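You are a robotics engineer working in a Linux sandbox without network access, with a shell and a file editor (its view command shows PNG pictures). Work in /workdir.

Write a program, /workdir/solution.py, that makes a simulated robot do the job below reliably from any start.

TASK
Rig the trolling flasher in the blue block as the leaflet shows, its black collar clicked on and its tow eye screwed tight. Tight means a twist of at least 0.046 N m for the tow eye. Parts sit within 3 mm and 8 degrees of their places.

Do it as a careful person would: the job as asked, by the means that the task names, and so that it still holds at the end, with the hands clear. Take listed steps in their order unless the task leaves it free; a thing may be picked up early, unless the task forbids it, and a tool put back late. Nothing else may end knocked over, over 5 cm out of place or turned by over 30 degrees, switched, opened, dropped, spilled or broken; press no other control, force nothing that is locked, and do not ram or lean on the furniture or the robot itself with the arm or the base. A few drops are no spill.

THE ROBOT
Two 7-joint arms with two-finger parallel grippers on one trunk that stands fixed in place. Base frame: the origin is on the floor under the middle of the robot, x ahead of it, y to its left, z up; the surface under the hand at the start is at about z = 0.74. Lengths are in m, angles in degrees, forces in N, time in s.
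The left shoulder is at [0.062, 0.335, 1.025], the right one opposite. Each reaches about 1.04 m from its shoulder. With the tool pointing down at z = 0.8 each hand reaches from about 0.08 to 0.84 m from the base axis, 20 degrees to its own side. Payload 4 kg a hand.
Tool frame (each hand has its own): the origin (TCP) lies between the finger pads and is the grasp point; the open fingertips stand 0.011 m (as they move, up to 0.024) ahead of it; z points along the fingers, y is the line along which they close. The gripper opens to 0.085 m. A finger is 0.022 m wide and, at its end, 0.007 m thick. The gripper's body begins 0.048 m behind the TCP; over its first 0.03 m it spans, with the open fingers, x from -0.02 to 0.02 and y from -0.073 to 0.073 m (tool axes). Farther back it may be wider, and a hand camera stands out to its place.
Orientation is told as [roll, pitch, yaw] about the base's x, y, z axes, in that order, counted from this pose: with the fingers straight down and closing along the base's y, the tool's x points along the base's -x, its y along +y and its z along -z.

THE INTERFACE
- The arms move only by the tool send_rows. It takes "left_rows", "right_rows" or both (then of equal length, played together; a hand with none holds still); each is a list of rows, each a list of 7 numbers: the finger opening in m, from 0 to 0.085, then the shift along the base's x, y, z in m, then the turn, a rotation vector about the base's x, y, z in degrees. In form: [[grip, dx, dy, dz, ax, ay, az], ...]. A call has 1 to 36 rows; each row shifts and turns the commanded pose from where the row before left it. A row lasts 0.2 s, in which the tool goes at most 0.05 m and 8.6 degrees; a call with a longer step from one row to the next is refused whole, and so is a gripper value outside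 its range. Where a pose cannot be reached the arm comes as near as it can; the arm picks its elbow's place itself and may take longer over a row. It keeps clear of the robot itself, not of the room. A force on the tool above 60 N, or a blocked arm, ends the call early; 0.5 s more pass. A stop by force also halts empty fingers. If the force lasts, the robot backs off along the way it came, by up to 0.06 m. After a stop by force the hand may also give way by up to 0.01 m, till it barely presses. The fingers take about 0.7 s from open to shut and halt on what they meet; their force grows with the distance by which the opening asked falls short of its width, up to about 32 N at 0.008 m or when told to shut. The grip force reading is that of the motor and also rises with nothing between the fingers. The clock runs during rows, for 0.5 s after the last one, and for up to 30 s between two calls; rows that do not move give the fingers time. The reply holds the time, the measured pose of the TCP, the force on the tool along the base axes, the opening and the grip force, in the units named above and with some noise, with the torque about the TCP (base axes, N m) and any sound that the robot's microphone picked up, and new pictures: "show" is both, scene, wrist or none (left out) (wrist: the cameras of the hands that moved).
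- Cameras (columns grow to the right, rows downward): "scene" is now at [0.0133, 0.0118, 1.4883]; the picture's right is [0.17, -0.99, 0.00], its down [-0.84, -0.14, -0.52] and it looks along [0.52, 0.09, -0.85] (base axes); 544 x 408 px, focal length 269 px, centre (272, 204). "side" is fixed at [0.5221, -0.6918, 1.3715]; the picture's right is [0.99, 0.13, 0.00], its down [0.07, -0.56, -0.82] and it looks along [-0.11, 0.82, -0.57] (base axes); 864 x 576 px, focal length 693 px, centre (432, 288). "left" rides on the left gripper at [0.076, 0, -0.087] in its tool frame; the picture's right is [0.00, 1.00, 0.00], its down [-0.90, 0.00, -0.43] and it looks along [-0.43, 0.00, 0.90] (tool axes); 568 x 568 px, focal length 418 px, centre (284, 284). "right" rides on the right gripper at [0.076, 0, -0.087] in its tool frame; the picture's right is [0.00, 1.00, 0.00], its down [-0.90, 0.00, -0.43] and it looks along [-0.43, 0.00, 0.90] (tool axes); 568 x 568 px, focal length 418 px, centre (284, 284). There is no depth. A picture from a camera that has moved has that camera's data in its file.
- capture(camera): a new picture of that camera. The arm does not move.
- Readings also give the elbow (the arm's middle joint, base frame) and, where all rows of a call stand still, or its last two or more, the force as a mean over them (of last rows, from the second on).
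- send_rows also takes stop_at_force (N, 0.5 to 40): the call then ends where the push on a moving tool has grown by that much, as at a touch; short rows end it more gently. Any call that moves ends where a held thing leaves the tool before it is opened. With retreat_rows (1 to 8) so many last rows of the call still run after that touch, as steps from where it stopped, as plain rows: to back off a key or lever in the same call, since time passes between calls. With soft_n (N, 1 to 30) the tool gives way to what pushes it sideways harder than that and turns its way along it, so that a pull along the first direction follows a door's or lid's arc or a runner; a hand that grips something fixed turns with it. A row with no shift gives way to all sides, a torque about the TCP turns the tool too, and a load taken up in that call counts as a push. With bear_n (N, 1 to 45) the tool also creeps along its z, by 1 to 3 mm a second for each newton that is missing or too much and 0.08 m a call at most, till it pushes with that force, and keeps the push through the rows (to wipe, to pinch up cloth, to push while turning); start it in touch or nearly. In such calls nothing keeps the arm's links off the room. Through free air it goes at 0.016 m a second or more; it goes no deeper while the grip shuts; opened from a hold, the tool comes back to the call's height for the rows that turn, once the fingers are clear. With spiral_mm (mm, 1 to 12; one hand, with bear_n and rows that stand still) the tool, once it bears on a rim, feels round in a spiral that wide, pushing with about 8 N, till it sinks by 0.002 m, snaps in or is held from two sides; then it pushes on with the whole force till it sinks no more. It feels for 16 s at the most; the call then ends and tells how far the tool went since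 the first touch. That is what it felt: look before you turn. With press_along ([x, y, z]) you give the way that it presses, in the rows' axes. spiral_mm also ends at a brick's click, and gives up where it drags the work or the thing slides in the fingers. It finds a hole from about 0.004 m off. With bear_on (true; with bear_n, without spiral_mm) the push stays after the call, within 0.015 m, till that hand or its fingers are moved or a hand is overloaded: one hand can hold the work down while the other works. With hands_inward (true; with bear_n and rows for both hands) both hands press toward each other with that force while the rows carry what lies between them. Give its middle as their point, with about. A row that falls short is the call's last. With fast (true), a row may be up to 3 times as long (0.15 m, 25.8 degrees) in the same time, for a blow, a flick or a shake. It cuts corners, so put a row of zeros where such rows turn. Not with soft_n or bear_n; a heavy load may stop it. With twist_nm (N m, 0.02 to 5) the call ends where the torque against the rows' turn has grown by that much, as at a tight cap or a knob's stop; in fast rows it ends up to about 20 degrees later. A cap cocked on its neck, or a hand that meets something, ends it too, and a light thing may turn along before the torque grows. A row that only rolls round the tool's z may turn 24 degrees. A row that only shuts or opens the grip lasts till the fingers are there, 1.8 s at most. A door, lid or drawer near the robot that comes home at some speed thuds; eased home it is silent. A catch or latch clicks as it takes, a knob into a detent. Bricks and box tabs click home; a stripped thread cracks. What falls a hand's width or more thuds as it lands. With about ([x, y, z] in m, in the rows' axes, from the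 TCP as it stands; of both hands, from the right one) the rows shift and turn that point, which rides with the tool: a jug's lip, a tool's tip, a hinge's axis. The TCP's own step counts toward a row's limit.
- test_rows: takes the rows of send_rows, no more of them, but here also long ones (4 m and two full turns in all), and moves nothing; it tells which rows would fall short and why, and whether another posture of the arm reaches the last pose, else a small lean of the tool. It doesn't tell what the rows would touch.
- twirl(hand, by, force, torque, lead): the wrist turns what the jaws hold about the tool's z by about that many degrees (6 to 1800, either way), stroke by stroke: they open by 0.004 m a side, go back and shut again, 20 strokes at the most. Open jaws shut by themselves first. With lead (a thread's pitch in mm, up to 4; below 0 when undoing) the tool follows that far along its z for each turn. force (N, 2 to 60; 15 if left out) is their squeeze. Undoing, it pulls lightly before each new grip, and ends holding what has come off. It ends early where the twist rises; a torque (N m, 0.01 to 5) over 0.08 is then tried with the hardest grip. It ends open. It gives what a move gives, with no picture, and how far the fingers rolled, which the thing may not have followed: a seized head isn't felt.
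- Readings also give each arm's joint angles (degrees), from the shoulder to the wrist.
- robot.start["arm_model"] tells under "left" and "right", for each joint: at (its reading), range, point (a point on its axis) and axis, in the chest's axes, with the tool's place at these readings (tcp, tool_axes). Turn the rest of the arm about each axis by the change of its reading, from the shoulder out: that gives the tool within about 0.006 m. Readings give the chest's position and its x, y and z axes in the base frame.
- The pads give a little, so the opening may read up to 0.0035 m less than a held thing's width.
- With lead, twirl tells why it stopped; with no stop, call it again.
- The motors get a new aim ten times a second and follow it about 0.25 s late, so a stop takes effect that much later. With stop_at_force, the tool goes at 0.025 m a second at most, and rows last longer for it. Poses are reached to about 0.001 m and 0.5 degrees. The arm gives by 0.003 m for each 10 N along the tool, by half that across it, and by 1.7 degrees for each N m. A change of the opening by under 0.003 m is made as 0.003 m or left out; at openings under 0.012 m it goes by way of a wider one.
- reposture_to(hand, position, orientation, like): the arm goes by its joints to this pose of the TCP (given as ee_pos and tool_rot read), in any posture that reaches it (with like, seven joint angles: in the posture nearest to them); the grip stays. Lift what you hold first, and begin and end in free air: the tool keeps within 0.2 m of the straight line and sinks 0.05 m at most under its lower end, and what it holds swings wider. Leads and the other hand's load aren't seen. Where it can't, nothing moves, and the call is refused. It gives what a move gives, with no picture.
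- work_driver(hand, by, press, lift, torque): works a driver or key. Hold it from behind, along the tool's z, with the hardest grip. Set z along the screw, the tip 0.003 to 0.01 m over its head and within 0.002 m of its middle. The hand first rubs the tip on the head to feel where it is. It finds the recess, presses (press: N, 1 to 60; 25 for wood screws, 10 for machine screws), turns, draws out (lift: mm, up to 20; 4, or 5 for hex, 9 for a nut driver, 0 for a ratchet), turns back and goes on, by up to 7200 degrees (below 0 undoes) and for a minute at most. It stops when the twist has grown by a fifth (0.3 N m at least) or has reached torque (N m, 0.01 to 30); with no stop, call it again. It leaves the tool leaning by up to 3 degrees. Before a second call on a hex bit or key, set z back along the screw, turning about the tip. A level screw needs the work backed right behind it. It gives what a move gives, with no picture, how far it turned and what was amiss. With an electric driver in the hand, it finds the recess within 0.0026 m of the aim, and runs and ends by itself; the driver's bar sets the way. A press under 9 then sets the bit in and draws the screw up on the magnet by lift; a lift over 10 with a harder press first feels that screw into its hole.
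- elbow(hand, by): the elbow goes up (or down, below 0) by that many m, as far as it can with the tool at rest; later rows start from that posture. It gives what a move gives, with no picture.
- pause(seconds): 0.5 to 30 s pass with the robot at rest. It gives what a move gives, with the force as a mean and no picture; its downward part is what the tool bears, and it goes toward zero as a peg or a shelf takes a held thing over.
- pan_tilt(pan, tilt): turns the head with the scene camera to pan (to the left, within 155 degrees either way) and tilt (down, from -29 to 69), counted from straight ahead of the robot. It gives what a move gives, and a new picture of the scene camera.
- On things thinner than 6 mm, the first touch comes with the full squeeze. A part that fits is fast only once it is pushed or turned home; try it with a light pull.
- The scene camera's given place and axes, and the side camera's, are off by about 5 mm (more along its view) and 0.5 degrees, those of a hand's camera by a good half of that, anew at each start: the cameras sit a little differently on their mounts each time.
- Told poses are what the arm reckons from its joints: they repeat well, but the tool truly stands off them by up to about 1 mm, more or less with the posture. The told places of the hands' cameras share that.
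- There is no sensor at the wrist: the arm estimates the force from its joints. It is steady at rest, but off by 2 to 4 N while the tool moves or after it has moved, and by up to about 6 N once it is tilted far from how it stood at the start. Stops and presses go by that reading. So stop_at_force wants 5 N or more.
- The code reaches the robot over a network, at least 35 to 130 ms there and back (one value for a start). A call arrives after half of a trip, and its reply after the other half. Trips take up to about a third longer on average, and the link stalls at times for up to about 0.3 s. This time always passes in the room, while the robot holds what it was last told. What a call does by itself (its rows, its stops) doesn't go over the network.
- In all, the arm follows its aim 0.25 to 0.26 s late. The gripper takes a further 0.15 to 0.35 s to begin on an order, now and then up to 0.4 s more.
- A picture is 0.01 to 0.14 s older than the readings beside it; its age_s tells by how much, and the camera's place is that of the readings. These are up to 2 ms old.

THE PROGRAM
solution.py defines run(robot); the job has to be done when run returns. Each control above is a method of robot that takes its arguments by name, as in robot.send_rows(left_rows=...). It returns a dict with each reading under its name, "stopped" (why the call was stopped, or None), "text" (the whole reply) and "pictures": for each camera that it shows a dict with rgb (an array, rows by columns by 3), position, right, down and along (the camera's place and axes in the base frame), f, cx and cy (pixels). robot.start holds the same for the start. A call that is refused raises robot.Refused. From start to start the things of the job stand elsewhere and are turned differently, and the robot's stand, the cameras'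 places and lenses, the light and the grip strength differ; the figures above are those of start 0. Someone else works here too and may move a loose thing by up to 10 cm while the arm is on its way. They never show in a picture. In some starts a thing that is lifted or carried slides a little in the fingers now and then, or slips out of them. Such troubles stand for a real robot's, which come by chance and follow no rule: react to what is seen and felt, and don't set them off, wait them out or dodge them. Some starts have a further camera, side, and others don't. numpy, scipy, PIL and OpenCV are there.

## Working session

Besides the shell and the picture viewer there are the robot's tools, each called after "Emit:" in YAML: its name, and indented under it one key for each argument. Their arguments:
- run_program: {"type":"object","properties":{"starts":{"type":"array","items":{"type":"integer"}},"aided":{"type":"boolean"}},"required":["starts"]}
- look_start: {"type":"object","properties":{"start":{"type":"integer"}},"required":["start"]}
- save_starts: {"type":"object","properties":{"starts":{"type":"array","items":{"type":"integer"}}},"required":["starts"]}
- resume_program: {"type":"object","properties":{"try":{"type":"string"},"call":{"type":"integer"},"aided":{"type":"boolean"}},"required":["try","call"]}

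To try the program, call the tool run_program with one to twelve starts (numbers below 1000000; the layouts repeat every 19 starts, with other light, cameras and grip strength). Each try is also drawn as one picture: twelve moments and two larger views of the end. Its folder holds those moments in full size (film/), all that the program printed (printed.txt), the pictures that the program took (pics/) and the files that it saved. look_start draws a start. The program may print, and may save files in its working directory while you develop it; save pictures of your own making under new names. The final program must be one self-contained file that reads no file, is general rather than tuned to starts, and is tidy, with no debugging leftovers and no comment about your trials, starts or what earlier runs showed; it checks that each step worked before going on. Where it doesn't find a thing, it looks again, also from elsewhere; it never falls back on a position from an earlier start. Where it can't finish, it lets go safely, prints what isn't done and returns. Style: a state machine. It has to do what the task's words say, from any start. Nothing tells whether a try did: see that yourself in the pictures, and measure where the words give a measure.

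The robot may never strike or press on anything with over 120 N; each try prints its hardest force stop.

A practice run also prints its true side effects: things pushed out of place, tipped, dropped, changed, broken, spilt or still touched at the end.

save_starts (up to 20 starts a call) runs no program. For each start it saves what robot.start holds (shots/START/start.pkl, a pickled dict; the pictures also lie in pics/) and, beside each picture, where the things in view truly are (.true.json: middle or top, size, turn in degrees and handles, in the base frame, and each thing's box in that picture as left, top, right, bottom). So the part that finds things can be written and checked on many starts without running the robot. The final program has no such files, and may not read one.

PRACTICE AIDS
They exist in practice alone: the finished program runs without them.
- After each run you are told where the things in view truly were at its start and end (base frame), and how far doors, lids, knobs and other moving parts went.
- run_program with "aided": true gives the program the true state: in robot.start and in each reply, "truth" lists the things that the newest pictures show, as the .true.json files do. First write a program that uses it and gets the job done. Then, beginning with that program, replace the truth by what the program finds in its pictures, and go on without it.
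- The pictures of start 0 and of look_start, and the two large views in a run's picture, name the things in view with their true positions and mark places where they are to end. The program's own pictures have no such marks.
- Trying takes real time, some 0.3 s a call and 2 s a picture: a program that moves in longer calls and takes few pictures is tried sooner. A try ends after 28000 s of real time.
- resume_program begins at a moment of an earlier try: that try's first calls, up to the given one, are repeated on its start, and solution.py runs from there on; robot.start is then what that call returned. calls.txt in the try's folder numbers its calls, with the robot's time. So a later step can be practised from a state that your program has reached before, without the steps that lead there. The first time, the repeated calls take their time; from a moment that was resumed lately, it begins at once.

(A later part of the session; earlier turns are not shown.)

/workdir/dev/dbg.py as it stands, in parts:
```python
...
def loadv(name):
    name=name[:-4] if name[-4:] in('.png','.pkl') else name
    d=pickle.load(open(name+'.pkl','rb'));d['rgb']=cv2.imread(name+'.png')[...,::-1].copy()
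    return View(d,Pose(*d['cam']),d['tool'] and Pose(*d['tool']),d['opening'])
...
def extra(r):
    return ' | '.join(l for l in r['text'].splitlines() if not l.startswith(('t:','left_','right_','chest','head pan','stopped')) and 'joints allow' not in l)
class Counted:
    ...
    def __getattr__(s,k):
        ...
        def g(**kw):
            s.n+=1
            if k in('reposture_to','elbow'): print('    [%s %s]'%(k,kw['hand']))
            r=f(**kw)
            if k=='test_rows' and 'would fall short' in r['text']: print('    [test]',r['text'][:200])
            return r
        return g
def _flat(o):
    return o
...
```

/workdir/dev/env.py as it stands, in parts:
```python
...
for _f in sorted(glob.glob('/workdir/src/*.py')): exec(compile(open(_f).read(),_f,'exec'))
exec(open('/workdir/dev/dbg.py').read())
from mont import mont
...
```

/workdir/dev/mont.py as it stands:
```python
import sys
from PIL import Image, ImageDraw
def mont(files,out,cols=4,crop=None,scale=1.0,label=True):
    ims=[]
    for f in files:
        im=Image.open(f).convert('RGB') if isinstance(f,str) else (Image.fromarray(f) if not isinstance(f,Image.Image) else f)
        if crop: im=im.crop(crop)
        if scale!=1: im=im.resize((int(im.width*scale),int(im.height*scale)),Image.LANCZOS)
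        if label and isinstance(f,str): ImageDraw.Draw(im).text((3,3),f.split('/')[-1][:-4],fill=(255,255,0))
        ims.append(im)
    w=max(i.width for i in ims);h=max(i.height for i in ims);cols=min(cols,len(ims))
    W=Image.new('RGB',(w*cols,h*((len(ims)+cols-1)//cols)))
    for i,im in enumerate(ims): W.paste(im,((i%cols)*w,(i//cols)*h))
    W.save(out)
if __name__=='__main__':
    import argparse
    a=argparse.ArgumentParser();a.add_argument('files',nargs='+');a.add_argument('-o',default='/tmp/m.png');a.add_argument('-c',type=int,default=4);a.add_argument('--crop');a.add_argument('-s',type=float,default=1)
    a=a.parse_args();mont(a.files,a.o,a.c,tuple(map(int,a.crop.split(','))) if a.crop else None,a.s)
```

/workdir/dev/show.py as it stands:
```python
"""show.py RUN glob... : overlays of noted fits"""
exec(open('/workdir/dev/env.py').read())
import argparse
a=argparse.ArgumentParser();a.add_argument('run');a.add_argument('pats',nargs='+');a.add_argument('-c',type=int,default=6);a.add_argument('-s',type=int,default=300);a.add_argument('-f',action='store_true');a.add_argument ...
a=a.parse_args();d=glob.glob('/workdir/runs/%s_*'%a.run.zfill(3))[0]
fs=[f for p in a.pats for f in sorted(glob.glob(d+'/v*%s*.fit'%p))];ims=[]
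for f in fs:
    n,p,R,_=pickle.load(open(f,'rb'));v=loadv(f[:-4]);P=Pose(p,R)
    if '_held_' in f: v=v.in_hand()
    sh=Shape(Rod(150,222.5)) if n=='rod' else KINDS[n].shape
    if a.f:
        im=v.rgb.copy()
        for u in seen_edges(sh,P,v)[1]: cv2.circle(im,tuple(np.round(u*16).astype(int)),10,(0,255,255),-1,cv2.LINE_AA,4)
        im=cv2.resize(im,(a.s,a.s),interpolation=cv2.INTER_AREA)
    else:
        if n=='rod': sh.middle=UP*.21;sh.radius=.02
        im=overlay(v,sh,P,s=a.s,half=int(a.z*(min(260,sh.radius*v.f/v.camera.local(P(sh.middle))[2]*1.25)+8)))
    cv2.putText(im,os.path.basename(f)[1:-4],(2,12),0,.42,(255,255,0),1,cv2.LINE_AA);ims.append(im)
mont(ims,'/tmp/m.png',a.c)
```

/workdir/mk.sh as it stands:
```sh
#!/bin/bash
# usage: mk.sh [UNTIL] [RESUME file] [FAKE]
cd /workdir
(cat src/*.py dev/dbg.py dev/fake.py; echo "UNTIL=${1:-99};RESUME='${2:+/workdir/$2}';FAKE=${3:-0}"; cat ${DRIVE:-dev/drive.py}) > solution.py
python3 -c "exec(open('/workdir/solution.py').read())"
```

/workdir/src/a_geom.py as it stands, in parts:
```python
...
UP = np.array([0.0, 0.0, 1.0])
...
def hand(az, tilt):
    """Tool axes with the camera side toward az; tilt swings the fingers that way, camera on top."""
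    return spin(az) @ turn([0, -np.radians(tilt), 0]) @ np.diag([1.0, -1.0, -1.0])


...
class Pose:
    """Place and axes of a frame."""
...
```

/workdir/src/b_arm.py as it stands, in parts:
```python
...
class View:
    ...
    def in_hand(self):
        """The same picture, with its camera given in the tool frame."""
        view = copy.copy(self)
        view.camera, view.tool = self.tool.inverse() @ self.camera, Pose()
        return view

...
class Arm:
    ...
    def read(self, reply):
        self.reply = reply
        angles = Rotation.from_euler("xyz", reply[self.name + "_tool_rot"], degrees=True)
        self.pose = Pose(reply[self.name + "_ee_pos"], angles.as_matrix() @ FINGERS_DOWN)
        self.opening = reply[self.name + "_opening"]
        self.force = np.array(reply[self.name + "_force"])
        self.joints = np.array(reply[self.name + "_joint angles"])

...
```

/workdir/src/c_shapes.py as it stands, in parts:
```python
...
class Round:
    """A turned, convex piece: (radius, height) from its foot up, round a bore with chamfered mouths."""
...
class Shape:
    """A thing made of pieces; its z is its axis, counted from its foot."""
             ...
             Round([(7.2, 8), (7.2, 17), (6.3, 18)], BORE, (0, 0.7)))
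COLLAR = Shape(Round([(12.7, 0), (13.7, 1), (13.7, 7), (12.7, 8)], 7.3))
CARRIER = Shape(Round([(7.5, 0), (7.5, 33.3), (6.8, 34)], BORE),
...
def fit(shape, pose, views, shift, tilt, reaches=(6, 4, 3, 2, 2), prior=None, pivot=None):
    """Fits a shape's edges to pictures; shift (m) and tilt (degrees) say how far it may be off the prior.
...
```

```bash
cd /workdir && sed -i "s/'chest','head pan','stopped')) and 'joints allow' not in l)/'chest','head pan','stopped','hardest')) and 'joints allow' not in l)/" dev/dbg.py; head -58 runs/010_start0/printed.txt | grep -v "== ck" | cut -c1-230;  python3 dev/show.py 10 '' -c 8 -s 240
```

```text
    [reposture_to left]
#022 located disc star [0.5408 0.3506 0.7782] lean 1.5 yaw -90.0 d [ 0.8  0.6 -0.8] rot [ 0.9 -1.1  0. ] share 0.75
    shut l t 251.0 [0.5405 0.3575 0.7923] [-90  51] F [1.2, -1.5, 1.6] o 0.0604 elb 1.24 [-0.1  0.2  0. ]  hardest press of base, trunk or arm so far: 57 N | stops so far: 1
#023 held disc star [-0.0074  0.0001  0.0147] lean 129.9 yaw -0.8 d [-0.7  0.1  0.5] rot [ 0.7  2.  -0.1] share 0.76
    [reposture_to left]
#024 shaft rod [0.5243 0.0592 0.9845] lean 0.3 yaw 90.3 d [-0.8 -0.8 -0. ] rot [ 0.2 -0.2 -0. ] share 0.90
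#025 held disc star [-0.0082  0.0001  0.0158] lean 130.6 yaw -0.9 d [-0.8  0.1  1. ] rot [0.5 0.7 0.5] share 0.79
    settled l t 278.9 [0.5176 0.0593 1.0055] [ 0 50] F [-0.8, 0.1, 1.7] o 0.0604 elb 1.38 [ 0.1 -0.3 -0.1]  hardest press of base, trunk or arm so far: 63 N | stops so far: 2
    entered l t 282.1 [0.5179 0.0593 0.9876] [ 0 50] F [-1.4, 0.3, 1.0] o 0.0604 elb 1.38 [ 0.3 -0.3  0. ]  hardest press of base, trunk or arm so far: 63 N | stops so far: 2
#026 entered disc star [0.5246 0.059  0.9711] lean 0.4 yaw 0.5  share 0.00
    near seat l t 289.2 [0.5183 0.0594 0.8525] [ 0 50] F [-0.2, -0.4, 0.3] o 0.0604 elb 1.29 [ 0.2 -0.8 14.9]  hardest press of base, trunk or arm so far: 63 N | stops so far: 2
    seat l t 293.4 [0.5185 0.0592 0.8358] [ 0 50] F [-1.9, -0.5, 1.0] o 0.0604 elb 1.27 [ 0.4 -1.  -1.8] stopped in row 18 (left hand): the force on the tool chang hardest press of base, trunk or arm so far: 63 N | stops so far: 2
#027 rigged disc star [0.5248 0.0594 0.8206] lean 1.5 yaw 0.4 d [-0.  -0.4 -0.5] rot [-0.8 -1.2 -0.2] share 0.72
    [reposture_to right]
    [test] right hand would fall short: row 3 (row 3: the arm would meet the robot's body; short by 0.117 m and 0.0 degrees; another posture of the arm reaches the last pose)
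    [test] right hand would fall short: row 3 (row 3: the arm would meet the robot's body; short by 0.121 m and 0.0 degrees; another posture of the arm reaches the last pose)
    [reposture_to right]
    [reposture_to right]
#028 located collar [0.3604 0.3656 0.7627] lean 0.4 yaw 4.4 d [-0.6 -0.4  0.2] rot [ 0.3 -0.2  4.4] share 0.65
    shut r t 341.4 [0.3528 0.3569 0.7831] [49 53] F [2.5, 0.5, 2.6] o 0.0252 elb 1.23 [-0.1  0.1  0.5]  hardest press of base, trunk or arm so far: 63 N | stops so far: 2
#029 held collar [-0.0096  0.      0.0226] lean 130.3 yaw 57.0 d [-0.4  0.   1. ] rot [-0.   2.5 -0. ] share 0.53
#030 shaft rod [0.5238 0.0599 0.9845] lean 0.3 yaw 90.3 d [-1.2 -0.1 -0. ] rot [ 0.  -0.3 -0. ] share 0.90
#031 held collar [-0.011   0.0001  0.0242] lean 131.8 yaw 56.2 d [-1.4  0.1  1.6] rot [-0.   1.4 -0. ] share 0.63
    settled r t 354.5 [0.5131 0.0561 1.0176] [20 49] F [-0.2, 0.1, 2.2] o 0.0252 elb 1.42 [-0.3 -0.1  0.4]  hardest press of base, trunk or arm so far: 63 N | stops so far: 2
    entered r t 357.5 [0.5133 0.0558 0.9992] [20 49] F [1.1, -0.1, 2.4] o 0.0252 elb 1.41 [-0.2 -0.5 -0. ]  hardest press of base, trunk or arm so far: 63 N | stops so far: 2
#032 entered collar [0.5236 0.0595 0.975 ] lean 0.6 yaw -24.9  share 0.00
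    near seat r t 364.6 [0.5133 0.0561 0.8635] [20 49] F [0.1, -0.1, 2.7] o 0.0252 elb 1.35 [-1.1 -0.2 13.1]  hardest press of base, trunk or arm so far: 63 N | stops so far: 2
    seat r t 368.4 [0.5143 0.0568 0.8491] [20 49] F [1.6, 0.8, 7.8] o 0.0252 elb 1.34 [-0.1  0.5 -1.3]  hardest press of base, trunk or arm so far: 63 N | stops so far: 2
    pressed r t 371.6 [0.5166 0.058  0.8471] [20 50] F [-0.6, -1.3, 26.1] o 0.0252 elb 1.33 [ 2.2  1.7 -3.3]  heard: snap | hardest press of base, trunk or arm so far: 63 N | stops so far: 2
#033 rigged collar [0.5245 0.0603 0.8242] lean 2.2 yaw -25.2 d [-0.1  0.4 -2. ] rot [ 0.  -0.2  0. ] share 0.61
#034 located red bead [ 0.4157 -0.0285  0.7629] lean 0.4 yaw 78.0 d [-0.3 -0.5 -0.1] rot [ 0.4 -0.2  0. ] share 0.75
    shut r t 393.9 [ 0.4162 -0.0403  0.7824] [93 52] F [3.2, -1.1, 3.7] o 0.0128 elb 1.18 [-0.1  0.1  0.3]  hardest press of base, trunk or arm so far: 63 N | stops so far: 2
#035 held red bead [-0.0083 -0.0001  0.0214] lean 130.0 yaw 22.2 d [-0.1 -0.1  0.1] rot [-0.1  1.8 -0.1] share 0.74
#036 shaft rod [0.5197 0.06   0.9844] lean 1.4 yaw 90.3 d [-5.3 -0.  -0.1] rot [ 0.  -1.4 -0. ] share 0.89
#037 held red bead [-0.008   0.      0.0213] lean 128.2 yaw 23.0 d [ 0.3  0.  -0. ] rot [ 0.1 -1.8  0.1] share 0.88
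    settled r t 409.4 [0.5076 0.0562 1.0127] [20 53] F [1.3, 0.5, 1.5] o 0.0128 elb 1.38 [-0.1  0.2  0.1]  hardest press of base, trunk or arm so far: 63 N | stops so far: 2
    entered r t 412.6 [0.5074 0.0564 0.9947] [20 53] F [2.3, 1.4, 1.1] o 0.0128 elb 1.38 [-0.7  0.4  0.1]  hardest press of base, trunk or arm so far: 63 N | stops so far: 2
#038 entered red bead [0.519  0.0603 0.9755] lean 1.4 yaw 5.1  share 0.00
    near seat r t 419.4 [0.5098 0.0565 0.8698] [20 53] F [1.5, 0.8, 2.8] o 0.0128 elb 1.29 [-1.8  0.5 15.1]  hardest press of base, trunk or arm so far: 63 N | stops so far: 2
    seat r t 423.7 [0.5102 0.0564 0.8543] [20 54] F [1.1, 0.2, 3.2] o 0.0128 elb 1.28 [-1.4  0.4 -0.4] stopped in row 18 (right hand): the force on the tool chan hardest press of base, trunk or arm so far: 63 N | stops so far: 2
#039 rigged red bead [0.523  0.06   0.8355] lean 2.1 yaw 5.0 d [-0.1 -0.1  0. ] rot [ 0.  -0.1  0. ] share 0.64
#040 located leaf carrier [0.5352 0.2128 0.7857] lean 1.0 yaw -64.4 d [-0.8 -0.2 -0.3] rot [-0.7  0.7 -0.4] share 0.66
```

View /tmp/m.png

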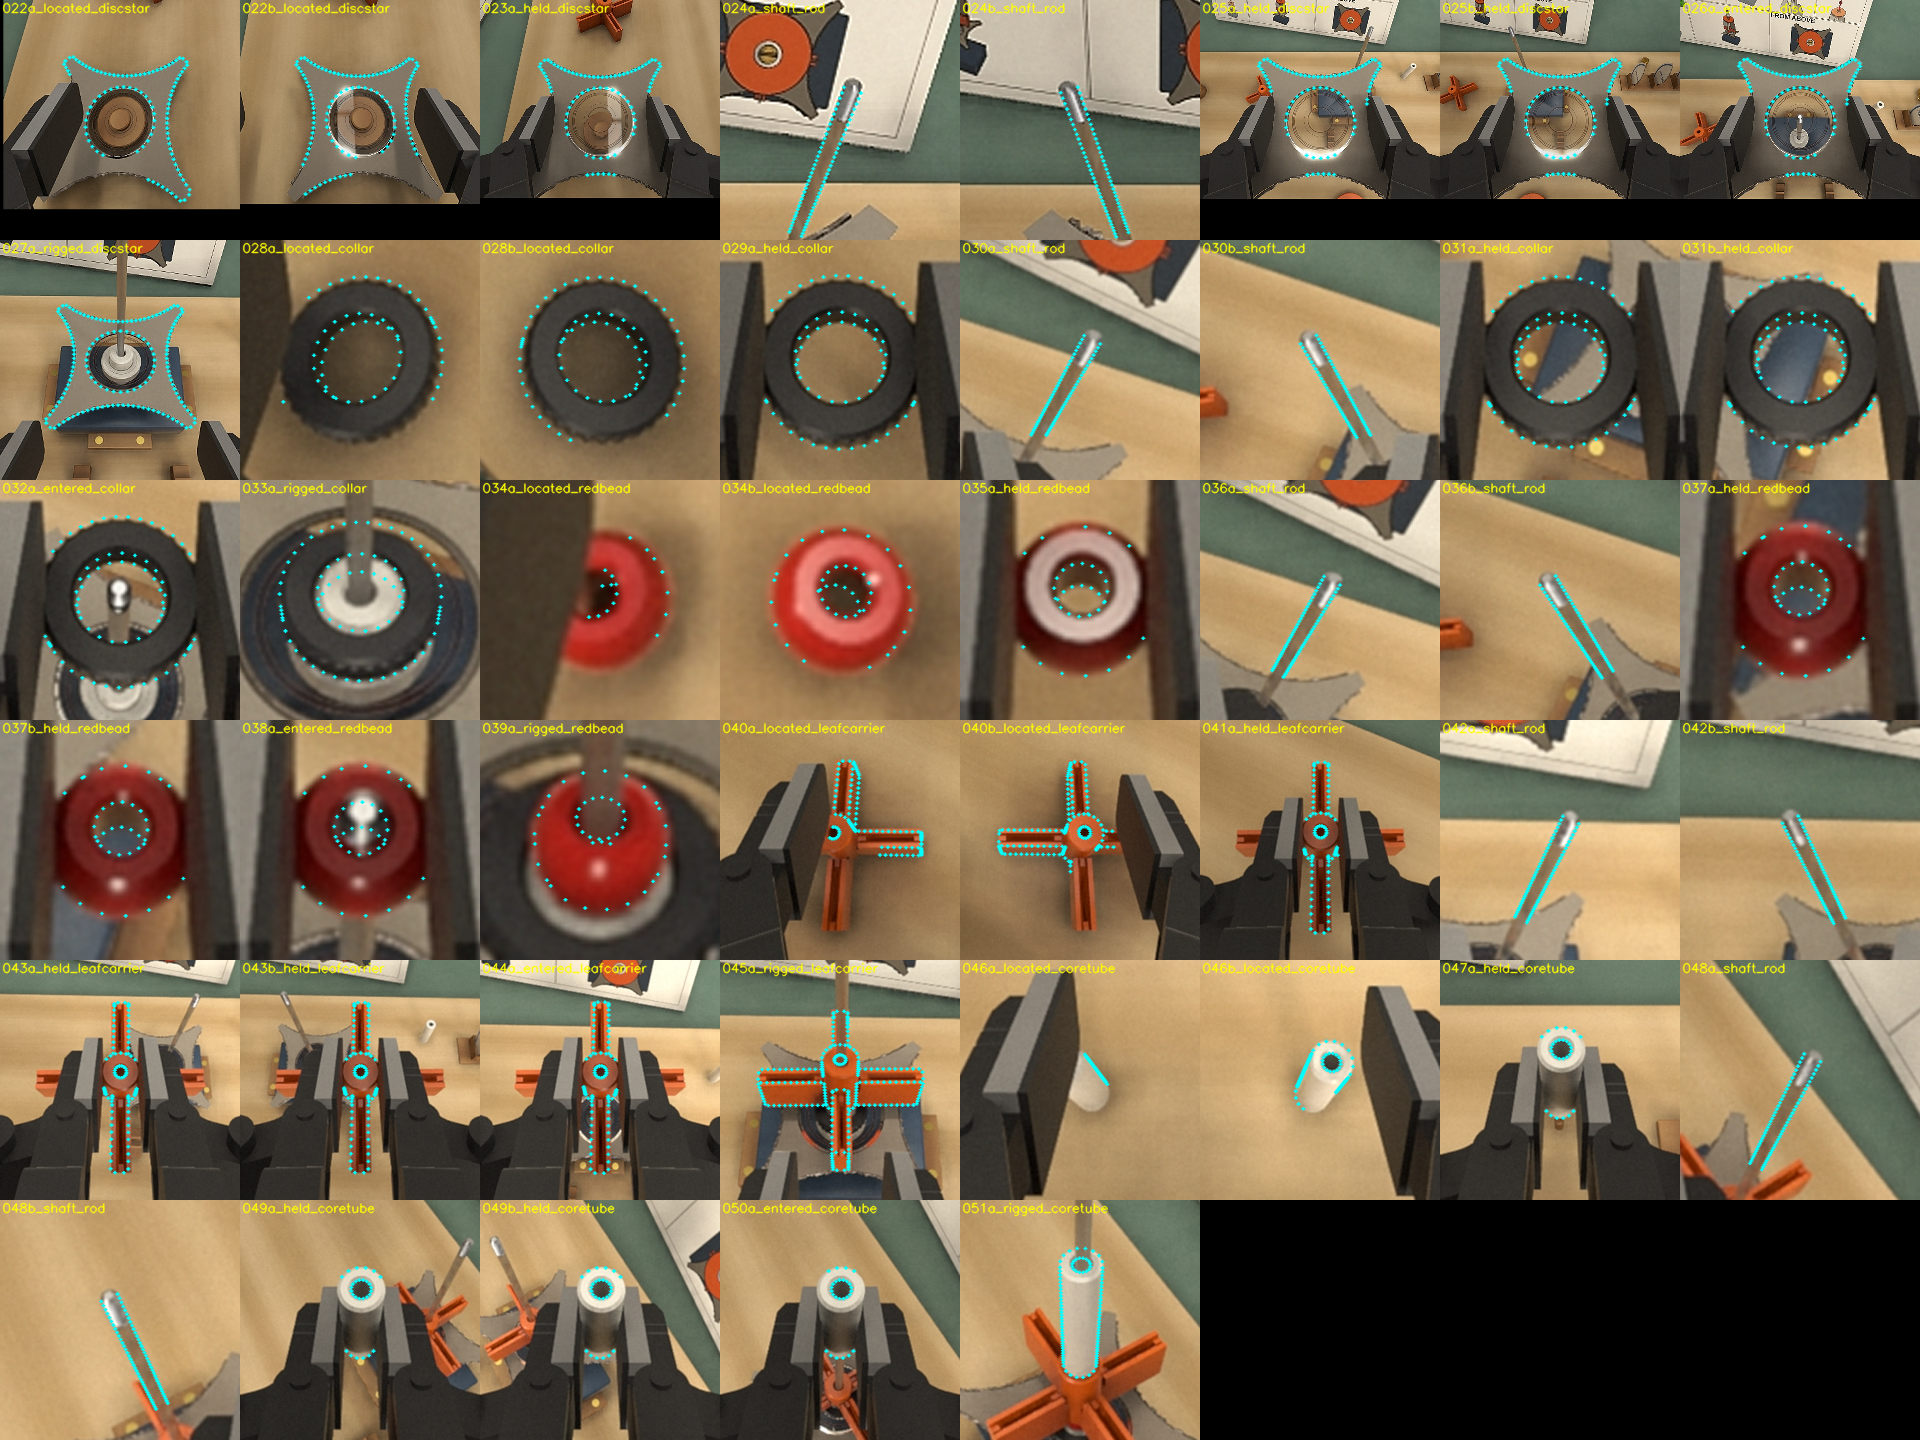

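```bash
cd /workdir && sed -n 100,135p runs/010_start0/calls.txt | cut -c1-200; ls runs/010_start0/film runs/010_start0/pics | head -30; grep "== ck" runs/010_start0/printed.txt | head -6
```

```text
100 219.9 s send_rows
101 220.9 s send_rows
102 222.7 s send_rows
103 222.8 s test_rows
104 229.4 s send_rows
105 229.6 s test_rows
106 234.6 s send_rows
107 241.2 s reposture_to
108 241.2 s test_rows
109 243.4 s send_rows
110 244.4 s send_rows
111 245.9 s send_rows
112 247.4 s send_rows
113 249.2 s send_rows
114 251.0 s send_rows
115 252.8 s send_rows
116 253.0 s test_rows
117 257.2 s send_rows
118 259.3 s send_rows
119 259.6 s test_rows
120 266.6 s send_rows
121 267.6 s send_rows
122 271.8 s send_rows
123 273.5 s send_rows
124 275.3 s send_rows
125 277.1 s send_rows
126 278.9 s send_rows
127 282.1 s send_rows
128 283.1 s send_rows
129 289.2 s send_rows
130 293.4 s send_rows
131 295.0 s send_rows
132 296.0 s send_rows
133 298.8 s send_rows
134 299.1 s test_rows
135 305.9 s send_rows
runs/010_start0/film:
00_0s.png
01_26s.png
02_49s.png
03_76s.png
04_104s.png
05_139s.png
06_167s.png
07_214s.png
08_272s.png
09_341s.png
10_428s.png
11_513s.png

runs/010_start0/pics:
130_right.json
130_right.png
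140_left.json
140_left.png
141_left.json
141_left.png
145_left.json
145_left.png
153_left.json
153_left.png
154_left.json
154_left.png
161_left.json
161_left.png
167_left.json
== ck 102 approach 4 disc star
== ck 111 take 4 disc star
== ck 115 thread 4 disc star
== ck 132 draw_back 4 disc star
== ck 134 next_part 5 disc star
== ck 134 approach 5 collar
```

View /workdir/runs/010_start0/film.png

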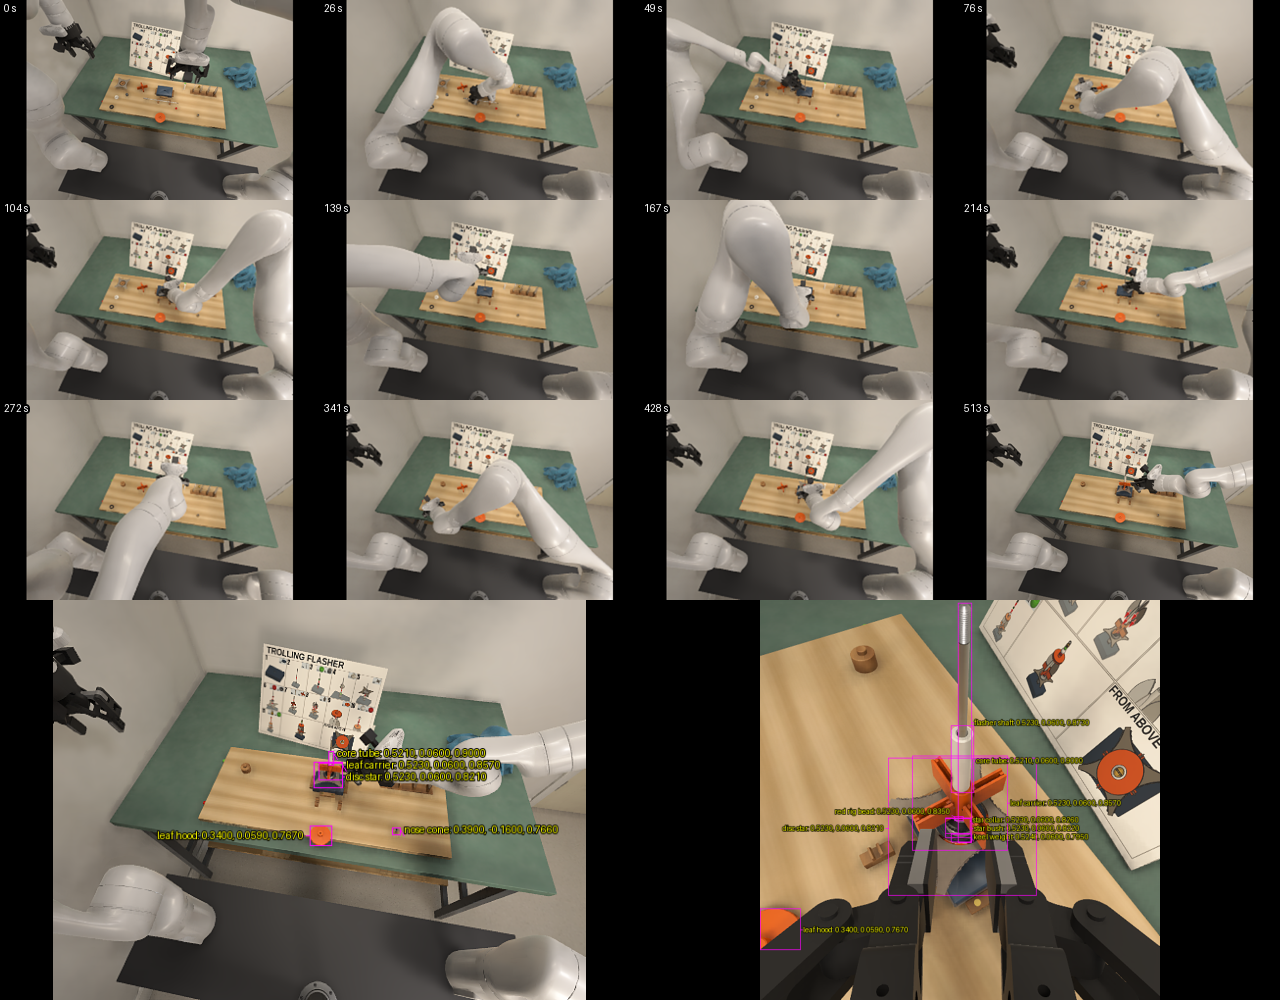

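```bash
cd /workdir && python3 dev/mont.py $(for i in $(seq 0 18); do echo shots/$i/pics/000_scene.png; done) -c 5 -s 0.7; python3 - <<'E'
s=open('/workdir/dev/dbg.py').read()
s=s.replace("""            r=f(**kw)
""","""            r=f(**kw)
            if k in('send_rows','reposture_to','elbow','twirl'):
                pickle.dump((s.n,k,kw,{a:b for a,b in r.items() if a not in('pictures','truth')}),open('moves.log','ab'))
                if r['stopped'] and 'as much as was asked' not in r['stopped']: print('    [STOP %d]'%s.n,r['stopped'][:200],r['left_elbow'],r['right_elbow'])
""")
open('/workdir/dev/dbg.py','w').write(s)
s=open('/workdir/src/c_shapes.py').read()
s=s.replace("COLLAR = Shape(Round([(12.7, 0), (13.7, 1), (13.7, 7), (12.7, 8)], 7.3))","COLLAR = Shape(Round([(12.4, 0), (13, 0.6), (13, 6.4), (12.4, 7)], 7.2, (0.5, 0.5)))")
open('/workdir/src/c_shapes.py','w').write(s)
E
cat > /tmp/a.py <<'E'
exec(open('/workdir/dev/env.py').read())
d='/workdir/runs/010_start0/'
V=[loadv(d+'v028%s_located_collar'%c) for c in 'ab'];H=[loadv(f).in_hand() for f in glob.glob(d+'v0[23]*_held_collar.png')]
res=[]
for r in (12.5,12.75,13,13.25):
 for h in (5,6,7,8):
  for b in (7.2,7.5):
    S=Shape(Round([(r-.6,0),(r,.6),(r,h-.6),(r-.6,h)],b,(.5,.5)))
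    p,s=fit(S,Pose([.3604,.3656,.758]),V,[.002,.002,.0003],.2)
    q,s2=fit(S,Pose([-.0092,0,.0216],hand(0,52).T)@Pose(-UP*.0045),H,[.002,.0002,.002],[.2,1,.2])
    res.append((round(s+s2,2),r,h,b,round(s,2),round(s2,2),q(UP*.0045)))
for x in sorted(res,key=lambda x:-x[0])[:6]: print(x)
E
python3 /tmp/a.py; ./mk.sh 5
```

```text
(np.float64(1.78), 13, 8, 7.5, np.float64(0.87), np.float64(0.91), array([-0.0094,  0.    ,  0.022 ]))
(np.float64(1.76), 13, 7, 7.5, np.float64(0.84), np.float64(0.92), array([-0.0086,  0.    ,  0.0213]))
(np.float64(1.75), 13.25, 7, 7.5, np.float64(0.84), np.float64(0.91), array([-0.0097,  0.    ,  0.0227]))
(np.float64(1.7), 13.25, 8, 7.5, np.float64(0.81), np.float64(0.88), array([-0.0105,  0.    ,  0.0235]))
(np.float64(1.69), 13.25, 6, 7.5, np.float64(0.8), np.float64(0.89), array([-0.0088,  0.0001,  0.0219]))
(np.float64(1.65), 12.75, 8, 7.5, np.float64(0.77), np.float64(0.88), array([-0.0082,  0.    ,  0.0205]))
```

View /tmp/m.png

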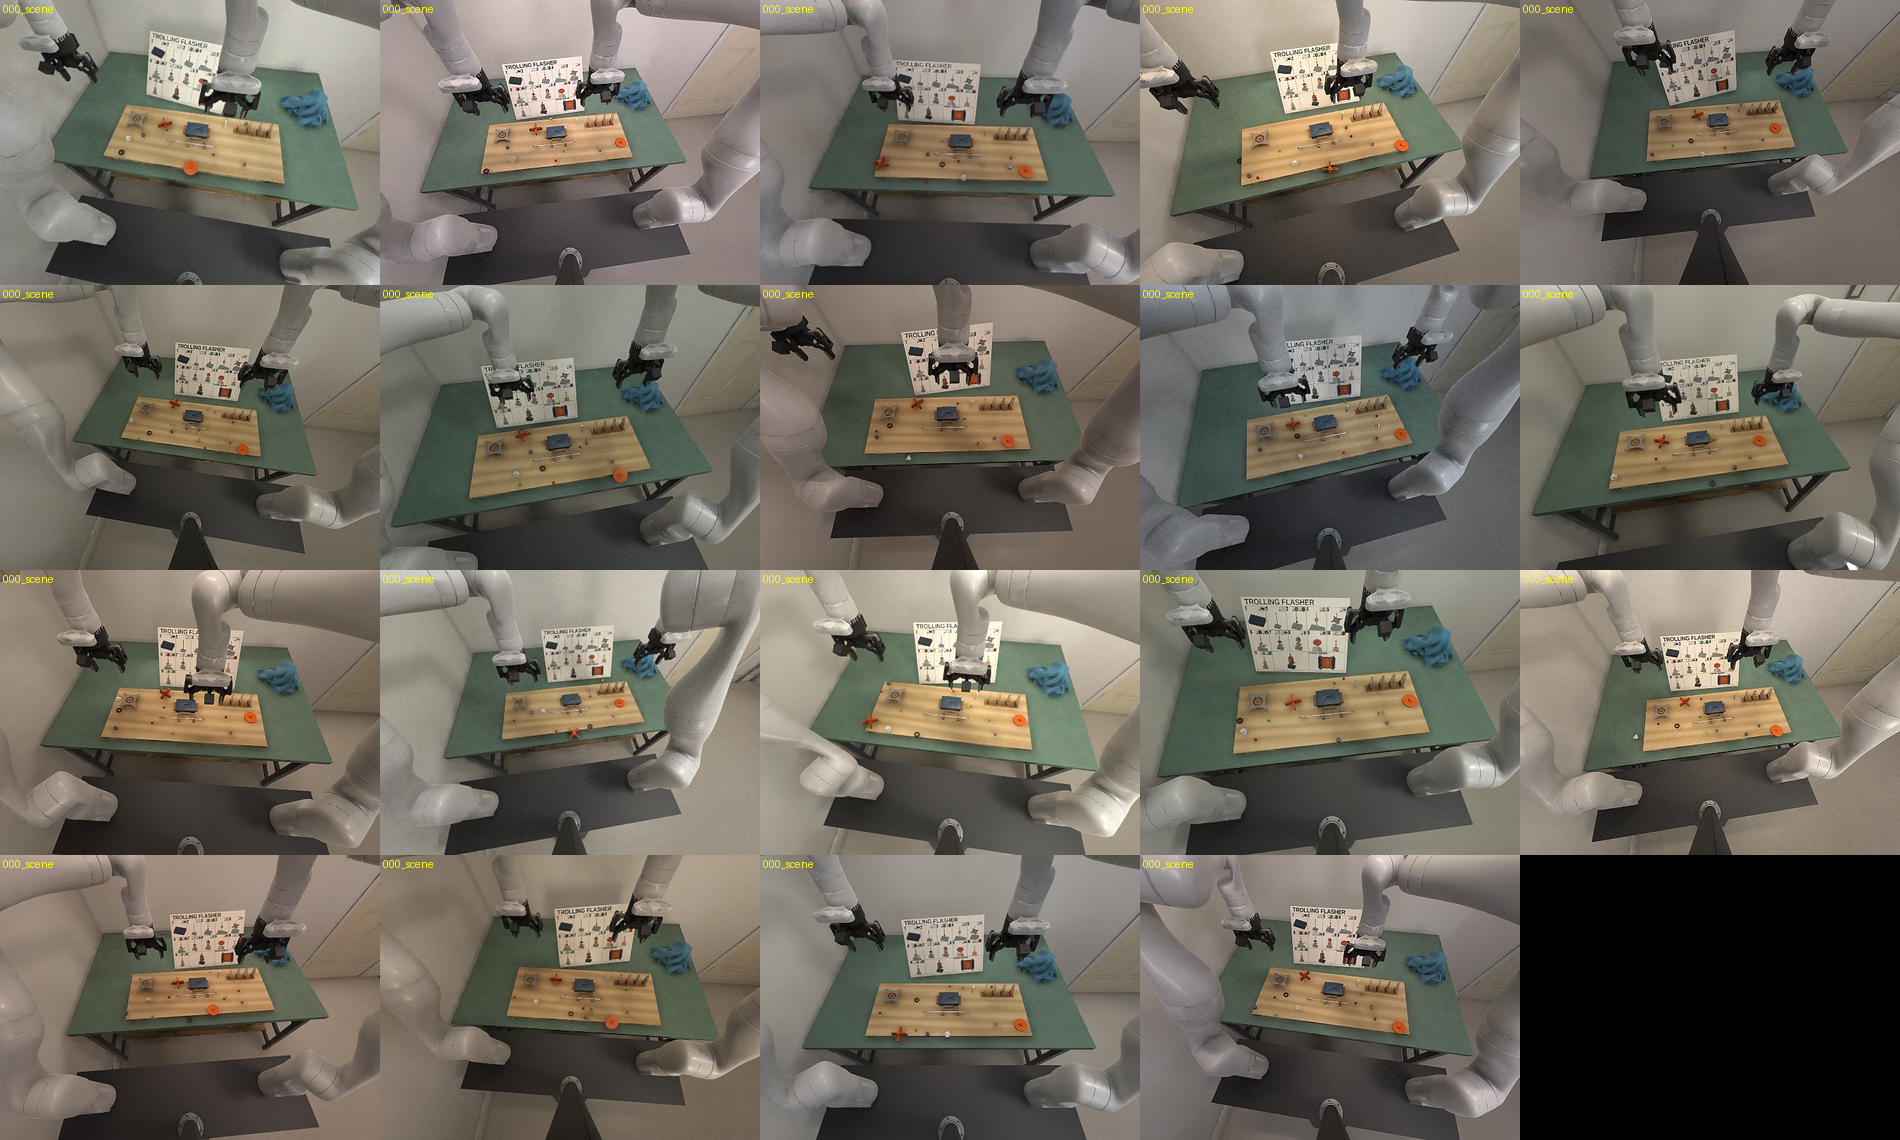

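Emit:
run_program:
  starts: [0]
  aided: true

```text
start 0: the program ran to its end; ended at 298 s after 138 calls; force stops 0; side effects: pressed on wallx+ with the arm or base; picture: runs/011_start0/film.png
truly, at the start (base frame, m): keel weight middle [0.462, 0.298, 0.766], turned -41.0 degrees; green rig bead middle [0.575, 0.446, 0.746], turned -15.0 degrees; star bush middle [0.433, 0.359, 0.767], turned -77.0 degrees; disc star middle [0.54, 0.35, 0.779], turned -90.0 degrees; red rig bead middle [0.397, 0.446, 0.746], turned -178.0 degrees; leaf carrier middle [0.536, 0.213, 0.775], turned -64.0 degrees; core tube middle [0.575, -0.065, 0.783], turned -90.0 degrees; rotor leaf middle [0.561, -0.125, 0.804], turned 0.0 degrees; rotor leaf middle [0.561, -0.17, 0.804], turned 0.0 degrees; rotor leaf middle [0.561, -0.215, 0.804], turned 0.0 degrees; rotor leaf middle [0.561, -0.26, 0.804], turned 0.0 degrees; leaf hood middle [0.34, 0.059, 0.767], turned -125.0 degrees; red rig bead middle [0.416, -0.028, 0.763], turned 78.0 degrees; nose cone middle [0.39, -0.16, 0.766], turned -90.0 degrees; green rig bead middle [0.619, -0.07, 0.763], turned 88.0 degrees; flasher shaft middle [0.45, 0.074, 0.772], turned 0.0 degrees
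truly, at the end (base frame, m): keel weight middle [0.526, 0.06, 0.795], turned -44.0 degrees; star bush middle [0.526, 0.06, 0.822], turned -89.0 degrees; disc star middle [0.526, 0.059, 0.821], turned 0.0 degrees; leaf carrier middle [0.536, 0.213, 0.775], turned -64.0 degrees; core tube middle [0.575, -0.065, 0.783], turned -82.0 degrees; rotor leaf middle [0.561, -0.125, 0.804], turned 0.0 degrees; rotor leaf middle [0.561, -0.17, 0.804], turned 0.0 degrees; rotor leaf middle [0.561, -0.215, 0.804], turned 0.0 degrees; rotor leaf middle [0.561, -0.26, 0.804], turned 0.0 degrees; leaf hood middle [0.34, 0.059, 0.767], turned -125.0 degrees; red rig bead middle [0.416, -0.028, 0.763], turned 78.0 degrees; nose cone middle [0.39, -0.16, 0.766], turned -90.0 degrees; green rig bead middle [0.526, 0.06, 0.808], turned 110.0 degrees; flasher shaft middle [0.526, 0.06, 0.873], turned -90.0 degrees; star collar middle [0.361, 0.366, 0.762], turned -118.0 degrees; tow eye middle [0.604, -0.163, 0.764], turned -115.0 degrees
] [30 51] F [1.0, 1.2, 2.9] o 0.026 elb 1.34 [-0.3  0.1 16.5]  
    seat r t 215.0 [0.5151 0.0546 0.8373] [30 52] F [1.5, -0.6, 3.3] o 0.026 elb 1.32 [0.1 0.2 0.4] stopped in row 19 (right hand): the force on the tool chan 
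== ck 101 draw_back 3 star bush
#021 rigged star bush [0.5246 0.0602 0.8177] lean 0.7 yaw -90.0 d [-0.5  0.1  0.7] rot [ 0.5 -0.2  0.1] share 0.80
== ck 103 next_part 4 star bush
== ck 103 approach 4 disc star
    [STOP 107] stopped in row 22 (left hand): the arm was blocked (upper arm on something outside); the commanded pose is now the measured one [0.2189, 0.686, 1.1839] [0.0639, -0.3371, 1.4462]
    [STOP 108] stopped in row 2 (left hand): the arm was blocked (upper arm on something outside); the commanded pose is now the measured one [0.2178, 0.685, 1.187] [0.0639, -0.3371, 1.4462]
    [reposture_to left]
#022 located disc star [0.541  0.3508 0.7778] lean 0.8 yaw -89.9 d [ 1.   0.8 -1.2] rot [ 0.3 -0.8  0.1] share 0.77
== ck 113 take 4 disc star
    shut l t 251.8 [0.5408 0.3574 0.792 ] [-90  52] F [1.9, -1.2, 1.3] o 0.0608 elb 1.23 [ 0.  -0.3  0.2]  stops so far: 2
#023 held disc star [-0.0074  0.0001  0.0145] lean 129.9 yaw -0.8 d [-0.3  0.1  0.5] rot [0.6 2.  0.2] share 0.73
== ck 120 thread 4 disc star
    [STOP 122] stopped in row 1 (left hand): the arm was blocked (upper arm on something outside); the commanded pose is now the measured one [0.2558, 0.686, 1.1351] [0.0639, -0.3371, 1.4462]
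    [reposture_to left]
#024 shaft rod [0.5244 0.0591 0.9845] lean 0.3 yaw 90.2 d [-0.8 -1.1 -0. ] rot [ 0.3 -0.2  0. ] share 0.89
#025 held disc star [-0.0071 -0.0004  0.0147] lean 128.1 yaw -0.5 d [ 0.4 -0.4  0.2] rot [ 0.1 -1.8  0.5] share 0.81
    settled l t 277.7 [0.5172 0.0589 1.0027] [ 0 52] F [-0.1, -1.1, 1.2] o 0.0608 elb 1.37 [ 0.1  0.  -1. ]  stops so far: 3
    entered l t 280.8 [0.5172 0.059  0.9855] [ 0 52] F [-0.1, -1.1, 1.7] o 0.0608 elb 1.36 [ 0.   0.  -0.2]  stops so far: 3
#026 entered disc star [0.5245 0.0592 0.9709] lean 0.3 yaw 0.2  share 0.00
    near seat l t 288.0 [0.5172 0.0588 0.8502] [ 0 52] F [-1.3, -1.7, 0.8] o 0.0608 elb 1.27 [-0.5 -0.9 14.5]  stops so far: 3
    seat l t 292.6 [0.518  0.0583 0.8349] [ 0 52] F [-1.9, -0.8, 1.5] o 0.0608 elb 1.25 [ 0.3 -1.4 -0.8] stopped in row 18 (left hand): the force on the tool chang stops so far: 3
== ck 136 draw_back 4 disc star
#027 rigged disc star [0.5256 0.059  0.8212] lean 1.0 yaw 0.4 d [ 0.7 -0.9  0. ] rot [-0.7 -0.5  0.2] share 0.75
== ck 138 next_part 5 disc star
```

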